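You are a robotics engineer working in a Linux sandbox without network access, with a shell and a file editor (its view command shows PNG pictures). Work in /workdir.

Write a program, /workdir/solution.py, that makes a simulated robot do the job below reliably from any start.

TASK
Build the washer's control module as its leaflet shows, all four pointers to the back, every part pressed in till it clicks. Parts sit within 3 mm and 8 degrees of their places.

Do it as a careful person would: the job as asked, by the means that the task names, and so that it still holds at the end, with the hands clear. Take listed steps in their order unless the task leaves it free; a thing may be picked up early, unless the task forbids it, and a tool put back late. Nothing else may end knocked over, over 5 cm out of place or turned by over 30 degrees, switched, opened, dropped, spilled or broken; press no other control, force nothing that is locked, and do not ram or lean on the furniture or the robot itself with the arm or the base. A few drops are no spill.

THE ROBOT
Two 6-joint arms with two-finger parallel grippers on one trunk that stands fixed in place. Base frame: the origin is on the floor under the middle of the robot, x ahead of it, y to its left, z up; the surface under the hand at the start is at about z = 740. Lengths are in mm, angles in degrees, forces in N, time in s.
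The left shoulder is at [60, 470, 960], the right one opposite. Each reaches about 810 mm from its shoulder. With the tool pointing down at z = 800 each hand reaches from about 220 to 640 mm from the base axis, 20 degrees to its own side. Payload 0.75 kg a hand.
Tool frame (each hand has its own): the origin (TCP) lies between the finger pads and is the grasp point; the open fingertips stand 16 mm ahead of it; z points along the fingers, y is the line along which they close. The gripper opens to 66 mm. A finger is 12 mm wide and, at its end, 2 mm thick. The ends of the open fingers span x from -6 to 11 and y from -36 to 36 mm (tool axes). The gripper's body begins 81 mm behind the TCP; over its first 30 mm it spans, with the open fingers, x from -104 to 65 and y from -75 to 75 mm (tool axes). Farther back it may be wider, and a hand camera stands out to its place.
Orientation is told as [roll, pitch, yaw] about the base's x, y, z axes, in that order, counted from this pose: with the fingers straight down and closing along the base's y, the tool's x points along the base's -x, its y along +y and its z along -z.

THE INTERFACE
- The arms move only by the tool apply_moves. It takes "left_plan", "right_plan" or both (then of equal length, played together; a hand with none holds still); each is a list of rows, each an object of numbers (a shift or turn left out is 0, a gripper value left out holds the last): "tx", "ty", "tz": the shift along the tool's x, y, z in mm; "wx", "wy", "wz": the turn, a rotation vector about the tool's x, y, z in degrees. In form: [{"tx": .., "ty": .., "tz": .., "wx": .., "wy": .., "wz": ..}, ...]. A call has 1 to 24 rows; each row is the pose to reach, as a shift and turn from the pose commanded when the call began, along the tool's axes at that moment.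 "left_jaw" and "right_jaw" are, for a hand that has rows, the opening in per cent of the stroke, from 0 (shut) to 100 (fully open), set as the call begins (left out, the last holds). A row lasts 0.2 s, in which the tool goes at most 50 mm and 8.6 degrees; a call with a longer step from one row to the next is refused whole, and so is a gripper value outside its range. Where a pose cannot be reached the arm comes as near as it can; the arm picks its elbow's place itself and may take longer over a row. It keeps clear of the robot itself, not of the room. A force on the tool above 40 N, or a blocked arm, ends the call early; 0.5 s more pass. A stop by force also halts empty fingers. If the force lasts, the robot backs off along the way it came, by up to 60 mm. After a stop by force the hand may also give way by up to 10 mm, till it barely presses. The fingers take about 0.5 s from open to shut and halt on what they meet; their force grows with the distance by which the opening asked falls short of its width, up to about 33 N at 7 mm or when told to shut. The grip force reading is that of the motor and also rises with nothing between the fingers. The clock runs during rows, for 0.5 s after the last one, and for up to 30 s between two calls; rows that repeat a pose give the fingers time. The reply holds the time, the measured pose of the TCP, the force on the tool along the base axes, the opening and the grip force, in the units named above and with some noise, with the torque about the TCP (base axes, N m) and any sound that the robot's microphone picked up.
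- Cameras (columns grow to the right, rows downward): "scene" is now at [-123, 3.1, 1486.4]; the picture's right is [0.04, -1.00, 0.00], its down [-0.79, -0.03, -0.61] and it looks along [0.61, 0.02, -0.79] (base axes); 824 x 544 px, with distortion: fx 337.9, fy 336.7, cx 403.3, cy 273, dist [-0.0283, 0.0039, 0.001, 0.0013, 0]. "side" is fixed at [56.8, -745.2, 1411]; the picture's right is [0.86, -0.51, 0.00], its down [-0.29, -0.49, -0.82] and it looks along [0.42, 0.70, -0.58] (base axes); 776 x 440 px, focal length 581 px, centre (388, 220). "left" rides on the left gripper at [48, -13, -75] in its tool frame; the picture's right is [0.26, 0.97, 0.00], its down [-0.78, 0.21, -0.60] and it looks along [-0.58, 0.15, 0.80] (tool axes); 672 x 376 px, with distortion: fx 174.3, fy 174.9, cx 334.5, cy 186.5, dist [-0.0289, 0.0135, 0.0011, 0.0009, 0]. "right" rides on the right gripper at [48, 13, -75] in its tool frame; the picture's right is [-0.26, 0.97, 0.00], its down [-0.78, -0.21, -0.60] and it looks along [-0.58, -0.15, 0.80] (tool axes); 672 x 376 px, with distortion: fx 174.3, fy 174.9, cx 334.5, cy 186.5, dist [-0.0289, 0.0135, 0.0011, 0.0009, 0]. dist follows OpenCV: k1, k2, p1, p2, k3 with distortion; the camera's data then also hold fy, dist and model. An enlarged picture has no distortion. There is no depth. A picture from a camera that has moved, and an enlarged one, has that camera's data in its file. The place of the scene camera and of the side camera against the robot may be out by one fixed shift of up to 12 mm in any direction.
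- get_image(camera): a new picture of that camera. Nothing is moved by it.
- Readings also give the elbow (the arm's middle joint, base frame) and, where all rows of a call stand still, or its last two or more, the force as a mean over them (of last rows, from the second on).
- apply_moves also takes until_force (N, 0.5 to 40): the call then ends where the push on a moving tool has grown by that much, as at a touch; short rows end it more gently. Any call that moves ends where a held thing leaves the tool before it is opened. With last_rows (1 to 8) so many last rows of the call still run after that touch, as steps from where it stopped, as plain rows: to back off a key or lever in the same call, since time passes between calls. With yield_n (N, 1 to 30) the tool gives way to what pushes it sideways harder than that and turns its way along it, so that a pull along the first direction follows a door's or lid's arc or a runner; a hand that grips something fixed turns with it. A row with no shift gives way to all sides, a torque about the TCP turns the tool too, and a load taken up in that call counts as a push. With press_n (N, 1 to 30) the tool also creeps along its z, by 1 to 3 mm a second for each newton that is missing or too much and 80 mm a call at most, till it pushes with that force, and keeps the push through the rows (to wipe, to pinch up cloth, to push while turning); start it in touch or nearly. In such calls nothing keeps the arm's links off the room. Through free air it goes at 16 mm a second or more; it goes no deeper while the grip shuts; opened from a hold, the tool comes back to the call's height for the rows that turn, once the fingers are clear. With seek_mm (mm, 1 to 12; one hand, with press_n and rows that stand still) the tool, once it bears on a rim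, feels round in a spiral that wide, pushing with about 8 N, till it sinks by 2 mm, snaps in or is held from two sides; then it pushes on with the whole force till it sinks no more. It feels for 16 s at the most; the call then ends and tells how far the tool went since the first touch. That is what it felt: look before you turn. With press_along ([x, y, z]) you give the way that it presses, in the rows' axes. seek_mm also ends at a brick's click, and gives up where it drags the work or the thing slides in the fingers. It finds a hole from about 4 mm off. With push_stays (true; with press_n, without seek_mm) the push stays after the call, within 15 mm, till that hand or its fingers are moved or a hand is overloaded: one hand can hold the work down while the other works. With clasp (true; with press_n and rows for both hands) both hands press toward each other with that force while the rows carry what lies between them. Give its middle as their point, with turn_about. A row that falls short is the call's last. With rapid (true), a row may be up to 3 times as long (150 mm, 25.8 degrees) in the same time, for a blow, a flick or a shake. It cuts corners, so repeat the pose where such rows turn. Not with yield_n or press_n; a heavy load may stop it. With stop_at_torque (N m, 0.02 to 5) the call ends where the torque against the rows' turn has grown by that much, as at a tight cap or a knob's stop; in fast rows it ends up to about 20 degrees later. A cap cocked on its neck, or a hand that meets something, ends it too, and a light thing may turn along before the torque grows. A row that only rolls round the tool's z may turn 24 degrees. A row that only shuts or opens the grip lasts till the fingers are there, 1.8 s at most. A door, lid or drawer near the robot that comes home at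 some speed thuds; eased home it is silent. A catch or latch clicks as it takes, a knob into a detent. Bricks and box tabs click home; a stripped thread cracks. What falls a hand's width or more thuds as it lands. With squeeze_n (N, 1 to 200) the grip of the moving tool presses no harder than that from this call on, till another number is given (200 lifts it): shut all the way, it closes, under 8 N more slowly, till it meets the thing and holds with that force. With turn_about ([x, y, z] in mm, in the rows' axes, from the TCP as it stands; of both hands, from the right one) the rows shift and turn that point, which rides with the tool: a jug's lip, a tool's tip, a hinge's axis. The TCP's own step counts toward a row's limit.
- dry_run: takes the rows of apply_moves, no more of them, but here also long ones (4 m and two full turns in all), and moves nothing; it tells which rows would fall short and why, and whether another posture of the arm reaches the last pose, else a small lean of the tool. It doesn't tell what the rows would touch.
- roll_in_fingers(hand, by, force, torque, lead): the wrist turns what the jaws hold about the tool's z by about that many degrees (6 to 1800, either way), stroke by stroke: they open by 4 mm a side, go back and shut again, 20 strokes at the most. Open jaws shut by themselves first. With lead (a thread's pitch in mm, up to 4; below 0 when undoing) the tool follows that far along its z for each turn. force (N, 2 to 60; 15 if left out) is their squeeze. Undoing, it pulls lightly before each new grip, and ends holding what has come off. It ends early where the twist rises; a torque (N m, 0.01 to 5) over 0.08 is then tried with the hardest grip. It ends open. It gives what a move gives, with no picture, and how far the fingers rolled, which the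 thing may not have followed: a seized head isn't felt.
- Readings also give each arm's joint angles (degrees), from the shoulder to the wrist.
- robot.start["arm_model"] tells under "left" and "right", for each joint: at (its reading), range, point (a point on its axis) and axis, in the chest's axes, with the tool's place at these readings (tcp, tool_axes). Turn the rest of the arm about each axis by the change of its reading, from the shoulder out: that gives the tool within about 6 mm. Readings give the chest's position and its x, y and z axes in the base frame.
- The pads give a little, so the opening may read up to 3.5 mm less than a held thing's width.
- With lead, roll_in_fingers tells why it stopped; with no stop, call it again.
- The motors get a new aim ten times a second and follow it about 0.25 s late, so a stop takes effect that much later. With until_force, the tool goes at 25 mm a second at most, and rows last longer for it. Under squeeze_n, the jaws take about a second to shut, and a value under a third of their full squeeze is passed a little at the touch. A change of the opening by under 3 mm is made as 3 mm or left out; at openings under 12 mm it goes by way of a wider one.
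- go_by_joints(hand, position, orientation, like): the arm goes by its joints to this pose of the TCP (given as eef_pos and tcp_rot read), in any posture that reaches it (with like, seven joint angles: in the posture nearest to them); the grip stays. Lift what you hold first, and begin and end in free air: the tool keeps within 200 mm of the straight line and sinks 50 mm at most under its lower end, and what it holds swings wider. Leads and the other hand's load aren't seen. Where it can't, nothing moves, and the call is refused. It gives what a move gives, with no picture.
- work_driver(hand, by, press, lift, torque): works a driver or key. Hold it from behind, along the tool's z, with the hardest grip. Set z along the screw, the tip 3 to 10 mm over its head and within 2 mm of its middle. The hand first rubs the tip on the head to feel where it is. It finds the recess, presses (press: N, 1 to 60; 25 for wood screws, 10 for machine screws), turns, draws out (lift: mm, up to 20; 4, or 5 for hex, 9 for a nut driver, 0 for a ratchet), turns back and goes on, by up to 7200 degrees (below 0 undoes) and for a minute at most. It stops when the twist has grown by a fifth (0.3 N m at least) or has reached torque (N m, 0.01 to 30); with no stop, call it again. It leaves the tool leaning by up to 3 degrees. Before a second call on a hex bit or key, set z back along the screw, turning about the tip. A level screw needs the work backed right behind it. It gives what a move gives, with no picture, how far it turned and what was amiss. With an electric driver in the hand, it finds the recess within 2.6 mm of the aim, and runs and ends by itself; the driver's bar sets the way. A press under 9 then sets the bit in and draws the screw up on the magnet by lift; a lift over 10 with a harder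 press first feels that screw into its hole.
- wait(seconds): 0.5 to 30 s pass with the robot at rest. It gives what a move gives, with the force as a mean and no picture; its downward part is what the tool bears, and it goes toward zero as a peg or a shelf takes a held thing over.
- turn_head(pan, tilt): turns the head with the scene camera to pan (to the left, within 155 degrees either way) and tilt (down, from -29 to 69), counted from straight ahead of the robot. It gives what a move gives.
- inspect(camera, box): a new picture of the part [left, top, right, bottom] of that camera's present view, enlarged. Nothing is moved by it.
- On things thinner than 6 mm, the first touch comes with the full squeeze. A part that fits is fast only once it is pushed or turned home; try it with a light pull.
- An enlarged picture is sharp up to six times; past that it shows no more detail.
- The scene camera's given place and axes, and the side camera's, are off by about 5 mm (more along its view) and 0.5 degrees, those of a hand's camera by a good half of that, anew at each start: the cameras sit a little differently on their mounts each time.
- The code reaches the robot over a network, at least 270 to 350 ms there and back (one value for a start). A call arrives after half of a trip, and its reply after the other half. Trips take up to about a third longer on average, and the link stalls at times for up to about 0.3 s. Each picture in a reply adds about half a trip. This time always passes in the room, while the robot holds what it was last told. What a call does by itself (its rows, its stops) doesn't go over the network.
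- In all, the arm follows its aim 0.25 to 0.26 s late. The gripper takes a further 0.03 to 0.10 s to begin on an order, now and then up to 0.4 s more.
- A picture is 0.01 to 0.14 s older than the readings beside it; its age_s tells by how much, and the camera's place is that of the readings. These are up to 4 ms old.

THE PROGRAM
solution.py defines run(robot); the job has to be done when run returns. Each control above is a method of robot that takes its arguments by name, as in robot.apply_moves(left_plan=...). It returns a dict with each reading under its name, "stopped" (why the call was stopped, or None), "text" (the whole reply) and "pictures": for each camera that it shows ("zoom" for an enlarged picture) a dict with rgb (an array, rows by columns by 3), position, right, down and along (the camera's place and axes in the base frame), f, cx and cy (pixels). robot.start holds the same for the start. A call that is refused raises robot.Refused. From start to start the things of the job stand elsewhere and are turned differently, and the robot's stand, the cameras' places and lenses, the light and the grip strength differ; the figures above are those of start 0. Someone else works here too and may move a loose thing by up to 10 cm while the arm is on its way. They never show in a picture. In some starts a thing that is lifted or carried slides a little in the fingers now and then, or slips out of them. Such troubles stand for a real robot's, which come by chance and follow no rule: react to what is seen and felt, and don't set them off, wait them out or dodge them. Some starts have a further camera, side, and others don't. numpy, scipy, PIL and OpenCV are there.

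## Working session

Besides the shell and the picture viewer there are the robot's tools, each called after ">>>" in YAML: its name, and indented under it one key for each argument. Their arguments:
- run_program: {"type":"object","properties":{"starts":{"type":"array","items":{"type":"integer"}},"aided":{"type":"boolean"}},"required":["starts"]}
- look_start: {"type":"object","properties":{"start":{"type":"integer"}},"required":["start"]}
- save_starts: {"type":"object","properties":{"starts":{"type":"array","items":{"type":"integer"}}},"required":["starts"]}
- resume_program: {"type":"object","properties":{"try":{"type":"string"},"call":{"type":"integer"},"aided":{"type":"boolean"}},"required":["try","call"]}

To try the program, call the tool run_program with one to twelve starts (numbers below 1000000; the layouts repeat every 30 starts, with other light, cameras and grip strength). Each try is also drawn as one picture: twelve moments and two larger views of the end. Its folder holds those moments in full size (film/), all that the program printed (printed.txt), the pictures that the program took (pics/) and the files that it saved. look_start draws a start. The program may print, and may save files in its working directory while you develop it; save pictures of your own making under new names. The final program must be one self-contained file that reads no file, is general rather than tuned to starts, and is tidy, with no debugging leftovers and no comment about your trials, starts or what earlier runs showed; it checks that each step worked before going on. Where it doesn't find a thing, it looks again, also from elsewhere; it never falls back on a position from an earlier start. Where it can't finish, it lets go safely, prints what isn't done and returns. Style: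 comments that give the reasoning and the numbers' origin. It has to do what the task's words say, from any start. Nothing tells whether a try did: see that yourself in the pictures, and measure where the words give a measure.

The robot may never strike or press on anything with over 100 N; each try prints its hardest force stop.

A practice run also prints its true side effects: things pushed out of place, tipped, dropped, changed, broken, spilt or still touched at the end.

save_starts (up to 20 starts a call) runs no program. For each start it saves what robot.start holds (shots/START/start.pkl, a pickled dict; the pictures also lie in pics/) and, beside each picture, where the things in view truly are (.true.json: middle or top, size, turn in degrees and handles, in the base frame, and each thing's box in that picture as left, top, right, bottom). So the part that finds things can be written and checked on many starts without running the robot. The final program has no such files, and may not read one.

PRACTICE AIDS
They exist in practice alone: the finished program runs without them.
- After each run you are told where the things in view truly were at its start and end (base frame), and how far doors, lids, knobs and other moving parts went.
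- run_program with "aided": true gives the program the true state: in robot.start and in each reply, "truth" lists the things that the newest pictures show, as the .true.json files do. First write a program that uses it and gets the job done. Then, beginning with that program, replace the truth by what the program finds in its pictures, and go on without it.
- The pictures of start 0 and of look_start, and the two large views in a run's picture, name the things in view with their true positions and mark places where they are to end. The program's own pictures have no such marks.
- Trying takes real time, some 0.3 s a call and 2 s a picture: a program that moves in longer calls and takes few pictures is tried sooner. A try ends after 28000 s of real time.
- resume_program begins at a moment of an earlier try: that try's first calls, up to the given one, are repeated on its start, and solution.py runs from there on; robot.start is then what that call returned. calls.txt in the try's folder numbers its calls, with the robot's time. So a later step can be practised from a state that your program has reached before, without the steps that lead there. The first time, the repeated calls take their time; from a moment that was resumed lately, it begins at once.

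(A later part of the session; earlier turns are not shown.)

>>> run_program:
  starts: [0,6,9,11,14]

```text
start 0: the program ran to its end; ended at 319 s after 141 calls; force stops 1, the hardest at 41 N; side effects: none; picture: runs/019_start0/film.png
truly, at the start (base frame, mm): nylon clip middle [368.0, -73.0, 758.0], turned 99.0 degrees; nylon clip middle [350.0, -167.0, 758.0], turned -19.0 degrees; main circuit board middle [556.0, 200.0, 773.0], turned -90.0 degrees; knob circuit board middle [556.0, -260.0, 772.0], turned -90.0 degrees; black relay middle [639.0, 232.0, 750.0], turned -58.0 degrees; blue relay middle [504.0, 265.0, 759.0], turned 170.0 degrees; blue relay middle [490.0, 90.0, 759.0], turned -159.0 degrees; black relay middle [435.0, 116.0, 759.0], turned -97.0 degrees; jumper plug middle [340.0, 236.0, 757.0], turned -84.0 degrees; plug-in fuse middle [372.0, 289.0, 756.0], turned -90.0 degrees; cycle dial middle [429.0, -364.0, 760.0], turned -112.0 degrees; option knob middle [375.0, -219.0, 760.0], turned -175.0 degrees; option knob middle [387.0, -32.0, 760.0], turned -58.0 degrees; option knob middle [352.0, -261.0, 760.0], turned 57.0 degrees; display module middle [335.0, 53.0, 761.0], turned -4.0 degrees; green key middle [634.0, -160.0, 748.0], turned -82.0 degrees
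truly, at the end (base frame, mm): nylon clip middle [368.0, -73.0, 758.0], turned 99.0 degrees; nylon clip middle [350.0, -167.0, 758.0], turned -19.0 degrees; main circuit board middle [553.0, 201.0, 773.0], turned -88.0 degrees; knob circuit board middle [556.0, -260.0, 772.0], turned -90.0 degrees; black relay middle [639.0, 232.0, 750.0], turned -58.0 degrees; blue relay middle [555.0, 232.0, 782.0], turned 92.0 degrees; blue relay middle [490.0, 90.0, 759.0], turned -159.0 degrees; black relay middle [435.0, 116.0, 759.0], turned -97.0 degrees; jumper plug middle [340.0, 236.0, 757.0], turned -84.0 degrees; plug-in fuse middle [372.0, 289.0, 756.0], turned -90.0 degrees; cycle dial middle [429.0, -364.0, 760.0], turned -112.0 degrees; option knob middle [375.0, -219.0, 760.0], turned -175.0 degrees; option knob middle [387.0, -32.0, 760.0], turned -58.0 degrees; option knob middle [352.0, -261.0, 760.0], turned 57.0 degrees; display module middle [558.0, -244.0, 777.0], turned -90.0 degrees; green key middle [634.0, -160.0, 748.0], turned -82.0 degrees

start 6: the program ran to its end; ended at 394 s after 169 calls; force stops 0; side effects: none; picture: runs/019_start6/film.png
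truly, at the start (base frame, mm): nylon clip middle [374.0, 64.0, 758.0], turned 92.0 degrees; nylon clip middle [660.0, -128.0, 747.0], turned -61.0 degrees; main circuit board middle [556.0, 300.0, 773.0], turned -90.0 degrees; knob circuit board middle [556.0, -160.0, 772.0], turned -90.0 degrees; black relay middle [619.0, 137.0, 759.0], turned -112.0 degrees; blue relay middle [363.0, 197.0, 759.0], turned -166.0 degrees; blue relay middle [342.0, 380.0, 759.0], turned 85.0 degrees; black relay middle [319.0, 342.0, 759.0], turned -87.0 degrees; jumper plug middle [427.0, 275.0, 757.0], turned 69.0 degrees; plug-in fuse middle [374.0, 371.0, 756.0], turned -31.0 degrees; cycle dial middle [349.0, -235.0, 760.0], turned -105.0 degrees; option knob middle [359.0, 16.0, 760.0], turned -27.0 degrees; option knob middle [345.0, -101.0, 760.0], turned 97.0 degrees; option knob middle [362.0, -42.0, 760.0], turned 62.0 degrees; display module middle [412.0, 176.0, 761.0], turned 1.0 degrees; green key middle [614.0, -199.0, 757.0], turned -158.0 degrees
truly, at the end (base frame, mm): nylon clip middle [375.0, 66.0, 758.0], turned 92.0 degrees; nylon clip middle [660.0, -128.0, 747.0], turned -61.0 degrees; main circuit board middle [556.0, 291.0, 773.0], turned -90.0 degrees; knob circuit board middle [557.0, -158.0, 772.0], turned -90.0 degrees; black relay middle [619.0, 139.0, 759.0], turned -111.0 degrees; blue relay middle [558.0, 321.0, 783.0], turned 90.0 degrees; blue relay middle [346.0, 412.0, 759.0], turned 85.0 degrees; black relay middle [319.0, 344.0, 759.0], turned -87.0 degrees; jumper plug middle [428.0, 277.0, 757.0], turned 69.0 degrees; plug-in fuse middle [375.0, 373.0, 756.0], turned -31.0 degrees; cycle dial middle [351.0, -233.0, 760.0], turned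 -105.0 degrees; option knob middle [360.0, 18.0, 760.0], turned -27.0 degrees; option knob middle [346.0, -99.0, 760.0], turned 97.0 degrees; option knob middle [363.0, -40.0, 760.0], turned 62.0 degrees; display module middle [412.0, 194.0, 761.0], turned 1.0 degrees; green key middle [616.0, -196.0, 757.0], turned -158.0 degrees

start 9: the program ran to its end; ended at 479 s after 222 calls; force stops 0; side effects: none; picture: runs/019_start9/film.png
truly, at the start (base frame, mm): nylon clip middle [307.0, -197.0, 758.0], turned -178.0 degrees; nylon clip middle [348.0, -165.0, 758.0], turned -24.0 degrees; main circuit board middle [556.0, 250.0, 773.0], turned -90.0 degrees; knob circuit board middle [556.0, -210.0, 772.0], turned -90.0 degrees; black relay middle [383.0, 302.0, 759.0], turned 62.0 degrees; blue relay middle [352.0, 264.0, 759.0], turned 75.0 degrees; blue relay middle [338.0, 297.0, 759.0], turned 107.0 degrees; black relay middle [408.0, 91.0, 759.0], turned -81.0 degrees; jumper plug middle [359.0, 207.0, 757.0], turned -13.0 degrees; plug-in fuse middle [321.0, -48.0, 756.0], turned 27.0 degrees; cycle dial middle [451.0, -133.0, 760.0], turned 5.0 degrees; option knob middle [405.0, 39.0, 760.0], turned -70.0 degrees; option knob middle [415.0, -78.0, 760.0], turned -60.0 degrees; option knob middle [450.0, -289.0, 760.0], turned -107.0 degrees; display module middle [423.0, 305.0, 761.0], turned 95.0 degrees; green key middle [340.0, -291.0, 757.0], turned -13.0 degrees
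truly, at the end (base frame, mm): nylon clip middle [307.0, -197.0, 758.0], turned -179.0 degrees; nylon clip middle [348.0, -165.0, 758.0], turned -24.0 degrees; main circuit board middle [556.0, 241.0, 773.0], turned -90.0 degrees; knob circuit board middle [564.0, -211.0, 772.0], turned -90.0 degrees; black relay middle [383.0, 302.0, 759.0], turned 62.0 degrees; blue relay middle [560.0, 271.0, 782.0], turned 90.0 degrees; blue relay middle [563.0, 220.0, 786.0], turned 90.0 degrees; black relay middle [408.0, 91.0, 759.0], turned -81.0 degrees; jumper plug middle [359.0, 207.0, 757.0], turned -13.0 degrees; plug-in fuse middle [321.0, -48.0, 756.0], turned 27.0 degrees; cycle dial middle [451.0, -133.0, 760.0], turned 5.0 degrees; option knob middle [405.0, 39.0, 760.0], turned -70.0 degrees; option knob middle [415.0, -78.0, 760.0], turned -60.0 degrees; option knob middle [450.0, -289.0, 760.0], turned -107.0 degrees; display module middle [423.0, 305.0, 761.0], turned 95.0 degrees; green key middle [563.0, -224.0, 775.0], turned 90.0 degrees

start 11: the program ran to its end; ended at 252 s after 87 calls; force stops 0; side effects: none; picture: runs/019_start11/film.png
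truly, at the start (base frame, mm): nylon clip middle [327.0, -307.0, 758.0], turned 90.0 degrees; nylon clip middle [499.0, -162.0, 758.0], turned -45.0 degrees; main circuit board middle [556.0, 250.0, 773.0], turned -90.0 degrees; knob circuit board middle [556.0, -210.0, 772.0], turned -90.0 degrees; black relay middle [506.0, 291.0, 759.0], turned -43.0 degrees; blue relay middle [622.0, 308.0, 759.0], turned -102.0 degrees; blue relay middle [418.0, 59.0, 759.0], turned -1.0 degrees; black relay middle [344.0, 316.0, 759.0], turned -11.0 degrees; jumper plug middle [414.0, 352.0, 757.0], turned -94.0 degrees; plug-in fuse middle [308.0, 310.0, 756.0], turned 88.0 degrees; cycle dial middle [315.0, -240.0, 760.0], turned 86.0 degrees; option knob middle [363.0, -204.0, 760.0], turned 101.0 degrees; option knob middle [611.0, -254.0, 760.0], turned -73.0 degrees; option knob middle [323.0, -125.0, 760.0], turned 162.0 degrees; display module middle [307.0, 194.0, 761.0], turned -112.0 degrees; green key middle [328.0, 135.0, 757.0], turned -58.0 degrees
truly, at the end (base frame, mm): nylon clip middle [327.0, -307.0, 758.0], turned 90.0 degrees; nylon clip middle [499.0, -162.0, 758.0], turned -45.0 degrees; main circuit board middle [556.0, 250.0, 773.0], turned -90.0 degrees; knob circuit board middle [553.0, -212.0, 772.0], turned -90.0 degrees; black relay middle [506.0, 291.0, 759.0], turned -43.0 degrees; blue relay middle [622.0, 308.0, 759.0], turned -102.0 degrees; blue relay middle [418.0, 59.0, 759.0], turned -1.0 degrees; black relay middle [344.0, 316.0, 759.0], turned -11.0 degrees; jumper plug middle [414.0, 352.0, 757.0], turned -94.0 degrees; plug-in fuse middle [308.0, 310.0, 756.0], turned 88.0 degrees; cycle dial middle [315.0, -240.0, 760.0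], turned 86.0 degrees; option knob middle [363.0, -204.0, 760.0], turned 101.0 degrees; option knob middle [611.0, -254.0, 760.0], turned -73.0 degrees; option knob middle [323.0, -125.0, 760.0], turned 162.0 degrees; display module middle [307.0, 194.0, 761.0], turned -112.0 degrees; green key middle [538.0, -228.0, 775.0], turned 90.0 degrees

start 14: the program ran to its end; ended at 497 s after 242 calls; force stops 0; side effects: none; picture: runs/019_start14/film.png
truly, at the start (base frame, mm): nylon clip middle [349.0, 19.0, 758.0], turned 29.0 degrees; nylon clip middle [318.0, -35.0, 758.0], turned -122.0 degrees; main circuit board middle [556.0, 300.0, 773.0], turned -90.0 degrees; knob circuit board middle [556.0, -160.0, 772.0], turned -90.0 degrees; black relay middle [633.0, 117.0, 753.0], turned -135.0 degrees; blue relay middle [333.0, 208.0, 759.0], turned -96.0 degrees; blue relay middle [344.0, 282.0, 759.0], turned -89.0 degrees; black relay middle [645.0, 295.0, 748.0], turned -45.0 degrees; jumper plug middle [641.0, 383.0, 747.0], turned -20.0 degrees; plug-in fuse middle [487.0, 418.0, 756.0], turned -74.0 degrees; cycle dial middle [321.0, -83.0, 760.0], turned -80.0 degrees; option knob middle [427.0, -259.0, 760.0], turned 50.0 degrees; option knob middle [616.0, -95.0, 760.0], turned -85.0 degrees; option knob middle [369.0, -93.0, 760.0], turned -169.0 degrees; display module middle [354.0, 391.0, 761.0], turned -174.0 degrees; green key middle [442.0, 235.0, 757.0], turned -32.0 degrees
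truly, at the end (base frame, mm): nylon clip middle [522.0, 7.0, 772.0], turned 93.0 degrees; nylon clip middle [317.0, -36.0, 758.0], turned -122.0 degrees; main circuit board middle [546.0, 307.0, 773.0], turned -120.0 degrees; knob circuit board middle [554.0, -161.0, 772.0], turned -90.0 degrees; black relay middle [633.0, 116.0, 752.0], turned -137.0 degrees; blue relay middle [512.0, 348.0, 765.0], turned 50.0 degrees; blue relay middle [350.0, 265.0, 759.0], turned -89.0 degrees; black relay middle [645.0, 295.0, 748.0], turned -45.0 degrees; jumper plug middle [641.0, 383.0, 747.0], turned -20.0 degrees; plug-in fuse middle [487.0, 418.0, 756.0], turned -74.0 degrees; cycle dial middle [321.0, -83.0, 760.0], turned -80.0 degrees; option knob middle [427.0, -259.0, 760.0], turned 50.0 degrees; option knob middle [616.0, -95.0, 760.0], turned -85.0 degrees; option knob middle [369.0, -93.0, 760.0], turned -169.0 degrees; display module middle [354.0, 391.0, 761.0], turned -174.0 degrees; green key middle [442.0, 235.0, 757.0], turned -32.0 degrees
```

```bash
cd /workdir && ls && wc -l src/*.py
```

```text
__pycache__
all.txt
ba.py
ba2.py
cache
cal.py
cal2.py
cal3.py
core.py
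dev.py
exp.py
exp2.py
exp_a.py
exp_b.py
fr.py
grip.py
jid.py
jid2.py
jid3.py
lst.py
meas.py
mk.sh
mont.py
nest.py
nest2.py
pics
runs
shots
solution.py
src
src_ctx3
start0
tmp
truth.py
v.py
x_setup.py
xdev.py
   82 src/a_geo.py
  102 src/b_shape.py
  231 src/c_models.py
  281 src/d_view.py
  289 src/e_arm.py
  185 src/f_bench.py
  348 src/g_parts.py
   86 src/h_plan.py
 1604 total
```

```bash
cd /workdir && cat exp.py && cat x_setup.py && cat xdev.py && cat mk.sh
```

```text
GR={}
def gr(kind):
    if kind.name not in GR: GR[kind.name]=grasps_of(kind)
    return GR[kind.name]
def tell(arm,label):
    print('%d %s F %s'%(arm.robot.n,label,arm.force.round(0)), *re.findall(r'heard[^\n]*',arm.reply['text']))
def choose(arms,bench,part,goals):
    g=gr(part.kind); room=Room(bench.relief(part))
    here=g.prices(arms,part.T,room); ends=np.array([g.prices(arms,T,room) for T in goals])
    total=here+g.costs+ends
    e,a,k=np.unravel_index(total.argmin(),total.shape)
    if np.isfinite(total.min()): print('plan',part.kind.name,arms[a].name,'%.1f'%total.min(),'lean %.0f %.0f'%(angle_between((part.T@g.poses[k])[:3,2],-EZ),angle_between((goals[e]@g.poses[k])[:3,2],-EZ)),'tip',apply(g.poses[k],TIP),g.widths[k])
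    return (arms[a],g.poses[k],g.widths[k],goals[e]) if np.isfinite(total.min()) else None
def pick(arm,bench,part,G,width,lift=30):
    kind=part.kind; high=bench.level+80
    arm.travel(shift(0,0,35)@part.T@G,high,(width+8)/.66)
    size=70 if kind.name in KINDS else 160
    view=arm.look(part.middle,size)
    T,share,_=fit([view],kind.shape,part.T,spread_for(part.T,2,.7,1,4),bench.covers(view,part.middle,part))
    print('hover',share.round(2),motion_of(inverse(part.T)@T)); shot(view,'hover',(kind.shape,T)); part.T=T
    if share<.6: raise Trouble('moved')
    arm.glide(shift(0,0,14)@T@G); ok=arm.settle(shift(0,0,14)@T@G)
    arm.glide(T@G,5); ok2=arm.settle(T@G,tolerance=(1.5,1.5,1),tries=2)
    print('at',ok,ok2,apply(arm.T,TIP)-apply(T@G,TIP))
    view=arm.look(part.middle,size); shot(view,'open',(kind.shape,T))
    arm.grip(0,4); tell(arm,'shut'); G1=inverse(T)@arm.T
    if lift: arm.glide(shift(0,0,lift)@arm.T,10)
    G2=in_hand(arm,part,G1)
    return G2
def in_hand(arm,part,G,label='held'):
    kind=part.kind; T=arm.T@inverse(G)
    view=arm.look(apply(T,kind.middle),70 if kind.name in KINDS else 160)
    # square the part to the fingers
    y=G[:3,1]; want=unit(y*(1,1,0)) if kind.round else np.round(y)
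    tip=apply(G,TIP); h=min(kind.handles,key=lambda h:np.linalg.norm(h[0]-tip))[0]
    Gs=pose(rot(np.degrees(np.cross(y,want)))@G[:3,:3]); Gs[:3,3]=tip-want*((tip-h)@want)-Gs[:3,:3]@TIP
    prior=view.tool@inverse(Gs)
    lever=shift(tip)@pose(Gs[:3,:3]); carry=np.kron(np.eye(2),lever[:3,:3]); carry[:3,3:]=np.cross(tip,lever[:3,:3].T).T*np.pi/180
    cov=carry@np.diag(np.array([2,.8,2,.4,4,.4])**2)@carry.T
    if kind.round: cov[5,5]+=16
    T2,share,C=fit([view],kind.shape,prior,cov)
    G2=inverse(T2)@view.tool
    print(label,share.round(2),'vs last',motion_of(G@inverse(G2)),'vs square',motion_of(inverse(prior)@T2)[[1,3,5]],'open %.1f'%arm.opening); shot(view,label,(kind.shape,T2))
    return G2
def poke(arm,bench,part,T,forces=(4,8,12,16,20,24,28,32)):
    kind=part.kind; R=pose(arm.T[:3,:3]); pts=hand_points(0); low=apply(R,pts); point=pts[low[:,2]<low[:,2].min()+.7].mean(0)
    top=apply(T,(0,0,kind.height)); P=shift(top-apply(R,point))@R
    arm.glide(shift(0,0,8)@P,jaw=0); arm.settle(shift(0,0,6)@P,point,(1,1,2),3); arm.glide(shift(0,0,2)@P,2)
    for F in forces:
        arm.press([F]*3); tell(arm,'poke %d %s'%(F,apply(inverse(T),apply(arm.T,point))-(0,0,kind.height)))
        if 'snap' in arm.reply['text']: break
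    arm.press([10,0]); arm.glide(shift(0,0,25)@P,8,jaw=60)
def insert(arm,bench,part,G,carrier,seat,entry):
    kind=part.kind
    arm.travel(shift(0,0,entry+14)@carrier.T@seat@G,bench.level+85)
    G=in_hand(arm,part,G,'held2')
    view=arm.look(apply(carrier.T,seat[:3,3]),120 if kind.name in KINDS else 220); held=view.tool@inverse(G)
    view.covers=view.covers+[(kind.shape,held,1.)]
    T,share,_=fit([view],carrier.kind.shape,carrier.T,(2,2,1,.5,.5,1.5),bench.covers(view,apply(carrier.T,seat[:3,3]),part,carrier,reach=100))
    print('carrier',share.round(2),motion_of(inverse(carrier.T)@T)); shot(view,'carrier',(carrier.kind.shape,T)); carrier.T=T
    goal=T@seat@G; point=apply(inverse(G),(0,0,-kind.pins))
    arm.glide(shift(0,0,entry+3)@goal); ok=arm.settle(shift(0,0,entry+3)@goal,point,(.6,.6,1.2))
    def where(): return motion_of(inverse(T@seat)@arm.T@inverse(G))
    print('above',ok,where())
    for z in np.arange(entry-1,-.1,-2):
        arm.glide(shift(0,0,z)@goal,2); tell(arm,'down %.0f %s'%(z,where()[:3]))
        if where()[2]>z+1.6: break
    view=arm.look(apply(T,seat[:3,3]),70 if kind.name in KINDS else 200); shot(view,'down',(kind.shape,T@seat))
    snap=False
    if where()[2]>entry-3.2: print('BLOCKED')
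    for F in (4,8,12,16,19,22):
        h=arm.press([F]*3); tell(arm,'press %d %s'%(F,where()[:3]))
        if 'snap' in h: snap=True; break
    arm.press([4,0]); G=in_hand(arm,part,G,'pressed'); print(where())
    arm.grip(arm.opening+6,3); tell(arm,'open')
    arm.glide(shift(0,0,25)@arm.T,8)
    part.T=T@seat
    def seated():
        view=arm.look(part.middle,70 if kind.name in KINDS else 200)
        T2,share,_=max([fit([view],kind.shape,part.T@shift(0,0,z),(2,2,2,4,4,4),bench.covers(view,part.middle,part)) for z in(0,3,6)],key=lambda r:r[1]); print('seated',share.round(2),motion_of(inverse(part.T)@T2)); shot(view,'seated',(kind.shape,T2))
        return T2
    T2=seated()
    if not snap and (inverse(part.T)@T2)[2,3]<4.5: poke(arm,bench,part,T2 if kind.name in KINDS else T2@shift(kind.handles[0][0]*(1,1,0))); seated()
def boards(arms,bench):
    housing=bench.carriers['housing']; goal=shift(-100,0,0)@housing.T
    arm,G,width,_=choose(arms,bench,housing,[goal])
    G=pick(arm,bench,housing,G,width,lift=0)
    arm.glide(shift(0,0,.5)@goal@G,10); tell(arm,'dragged'); G=in_hand(arm,housing,G); housing.T=arm.T@inverse(G); print(motion_of(inverse(goal)@housing.T))
    arm.grip(width+8); arm.travel(park_pose(arm),bench.level+85)
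    for name,seat in BOARD_PLACES.items():
        part=bench.carriers[name]
        arm,G,width,_=choose(arms,bench,part,[housing.T@seat])
        G=pick(arm,bench,part,G,width)
        insert(arm,bench,part,G,housing,seat,8.6)
        arm.travel(park_pose(arm),bench.level+85)
def run(robot):
    robot=Tap(robot)
    arms,tray,view=setup(robot)
    bench=Bench(tray); bench.discover(view); print('missing',dict(bench.missing()))
    if start_number()==12: return boards(arms,bench)
    done=0
    for name,on,place in [STEPS[3][3],*STEPS[1][:2],*STEPS[3][:2],*STEPS[0]]:
        carrier=bench.carriers[on]
        for part in [p for p in bench.parts if p.kind.name==name and not p.seat]:
            seats=[shift(place)]+([] if part.kind.round else [shift(place)@spin(180)])
            plan=choose(arms,bench,part,[carrier.T@s for s in seats])
            if plan is None: continue
            arm,G,width,goal=plan; seat=inverse(carrier.T)@goal; part.seat=1
            try:
                G=pick(arm,bench,part,G,width)
                insert(arm,bench,part,G,carrier,seat,part.kind.pins or 14.3)
            except Trouble as e:
                print('TROUBLE',e)
                if 'moved' not in str(e): return
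            arm.travel(park_pose(arm),bench.level+85); done+=1
            break
        if done==4: break

_run=run
def run(robot):
    import contextlib
    with open('log.txt','w',buffering=1) as f, contextlib.redirect_stdout(f): _run(robot)
def setup(robot,cal=True):
    os.makedirs('/workdir/cache',exist_ok=True); cf='/workdir/cache/%d.pkl'%start_number()
    arms=[Arm(robot,n) for n in('left','right')]
    for a in arms: a.jump(park_pose(a))
    robot.turn_head(pan=0,tilt=50)
    pic=robot.get_image(camera='scene')['pictures']['scene']
    tray=find_mat(View(pic))
    view=mosaic(robot,pic,apply(tray,rectangle(-55,0,0,480,900)))
    stage=Shape().add(TRAY,np.eye(4))
    for n,k in CARRIERS.items(): stage.add(k.shape,STAND_PLACES[n])
    if os.path.exists(cf):
        tray,view.T,cals=pickle.load(open(cf,'rb'))
        for a,c in zip(arms,cals): a.offsets,a.mount,a.base,a.lag,a.white=c
    else:
        tray,share,_=search(view,stage,tray,60,[8,8,8,.7,.7,2],turns=(-1,0,1),depths=(-12,0,12)); print('tray',motion_of(tray),share)
        level=shift(*tray[:2,3],TABLE_HEIGHT+MAT_HEIGHT)@spin(heading(tray[:3,0])); view.T=level@inverse(tray)@view.T; tray=level
        for a in arms:
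            print(calibrate(a,tray,stage),a.offsets,motion_of(a.mount))
            a.travel(park_pose(a),tray[2,3]+85)
        pickle.dump((tray,view.T,[(a.offsets,a.mount,a.base,a.lag,a.white) for a in arms]),open(cf,'wb'))
    view.white=white_of([view],tray)
    save(view,'scene',tray=tray)
    return arms,tray,view
import pickle, time, os, re, json, glob
np.set_printoptions(precision=2,suppress=True,linewidth=200)
def save(view,name,**extra):
    cv2.imwrite(name+'.png',view.rgb[...,::-1])
    pickle.dump(dict({k:v for k,v in vars(view).items() if k not in('rgb','image','covers')},**extra),open(name+'.vw','wb'))
def loadv(f):
    v=View.__new__(View); vars(v).update(pickle.load(open(f+'.vw','rb'))); v.rgb=cv2.imread(f+'.png')[...,::-1].copy()
    v.image=cv2.GaussianBlur(v.rgb.astype(np.float32),(0,0),0.8); v.covers=[]
    return v
class Tap:
    """counts calls"""
    def __init__(self,robot,n=0): self.robot=robot; self.n=n; self.start=robot.start; self.Refused=robot.Refused; self.clock=0
    def __getattr__(self,name):
        f=getattr(self.robot,name)
        def call(**k):
            self.n+=1; r=f(**k); self.clock=r.get('clock',self.clock); self.truth=r.get('truth',getattr(self,'truth',None) if 'truth' in vars(self) else None); return r
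        return call
def start_number():
    m=re.search(r'start(\d+)',os.getcwd()); return int(m.group(1)) if m else -1
SHOT=[0]
def shot(view,label,*things):
    im=None
    for shape,T in things: im=draw(view,shape,T,view.covers,im)
    SHOT[0]+=1
    cv2.imwrite('s%03d_%s.jpg'%(SHOT[0],label.replace(' ','_')),view.rgb[...,::-1] if im is None else im)
#!/bin/bash
# experiment build: all src pieces + dev helpers + given experiment file
cat src/[a-y]_*.py xdev.py "$@" > solution.py; python -m py_compile solution.py
```

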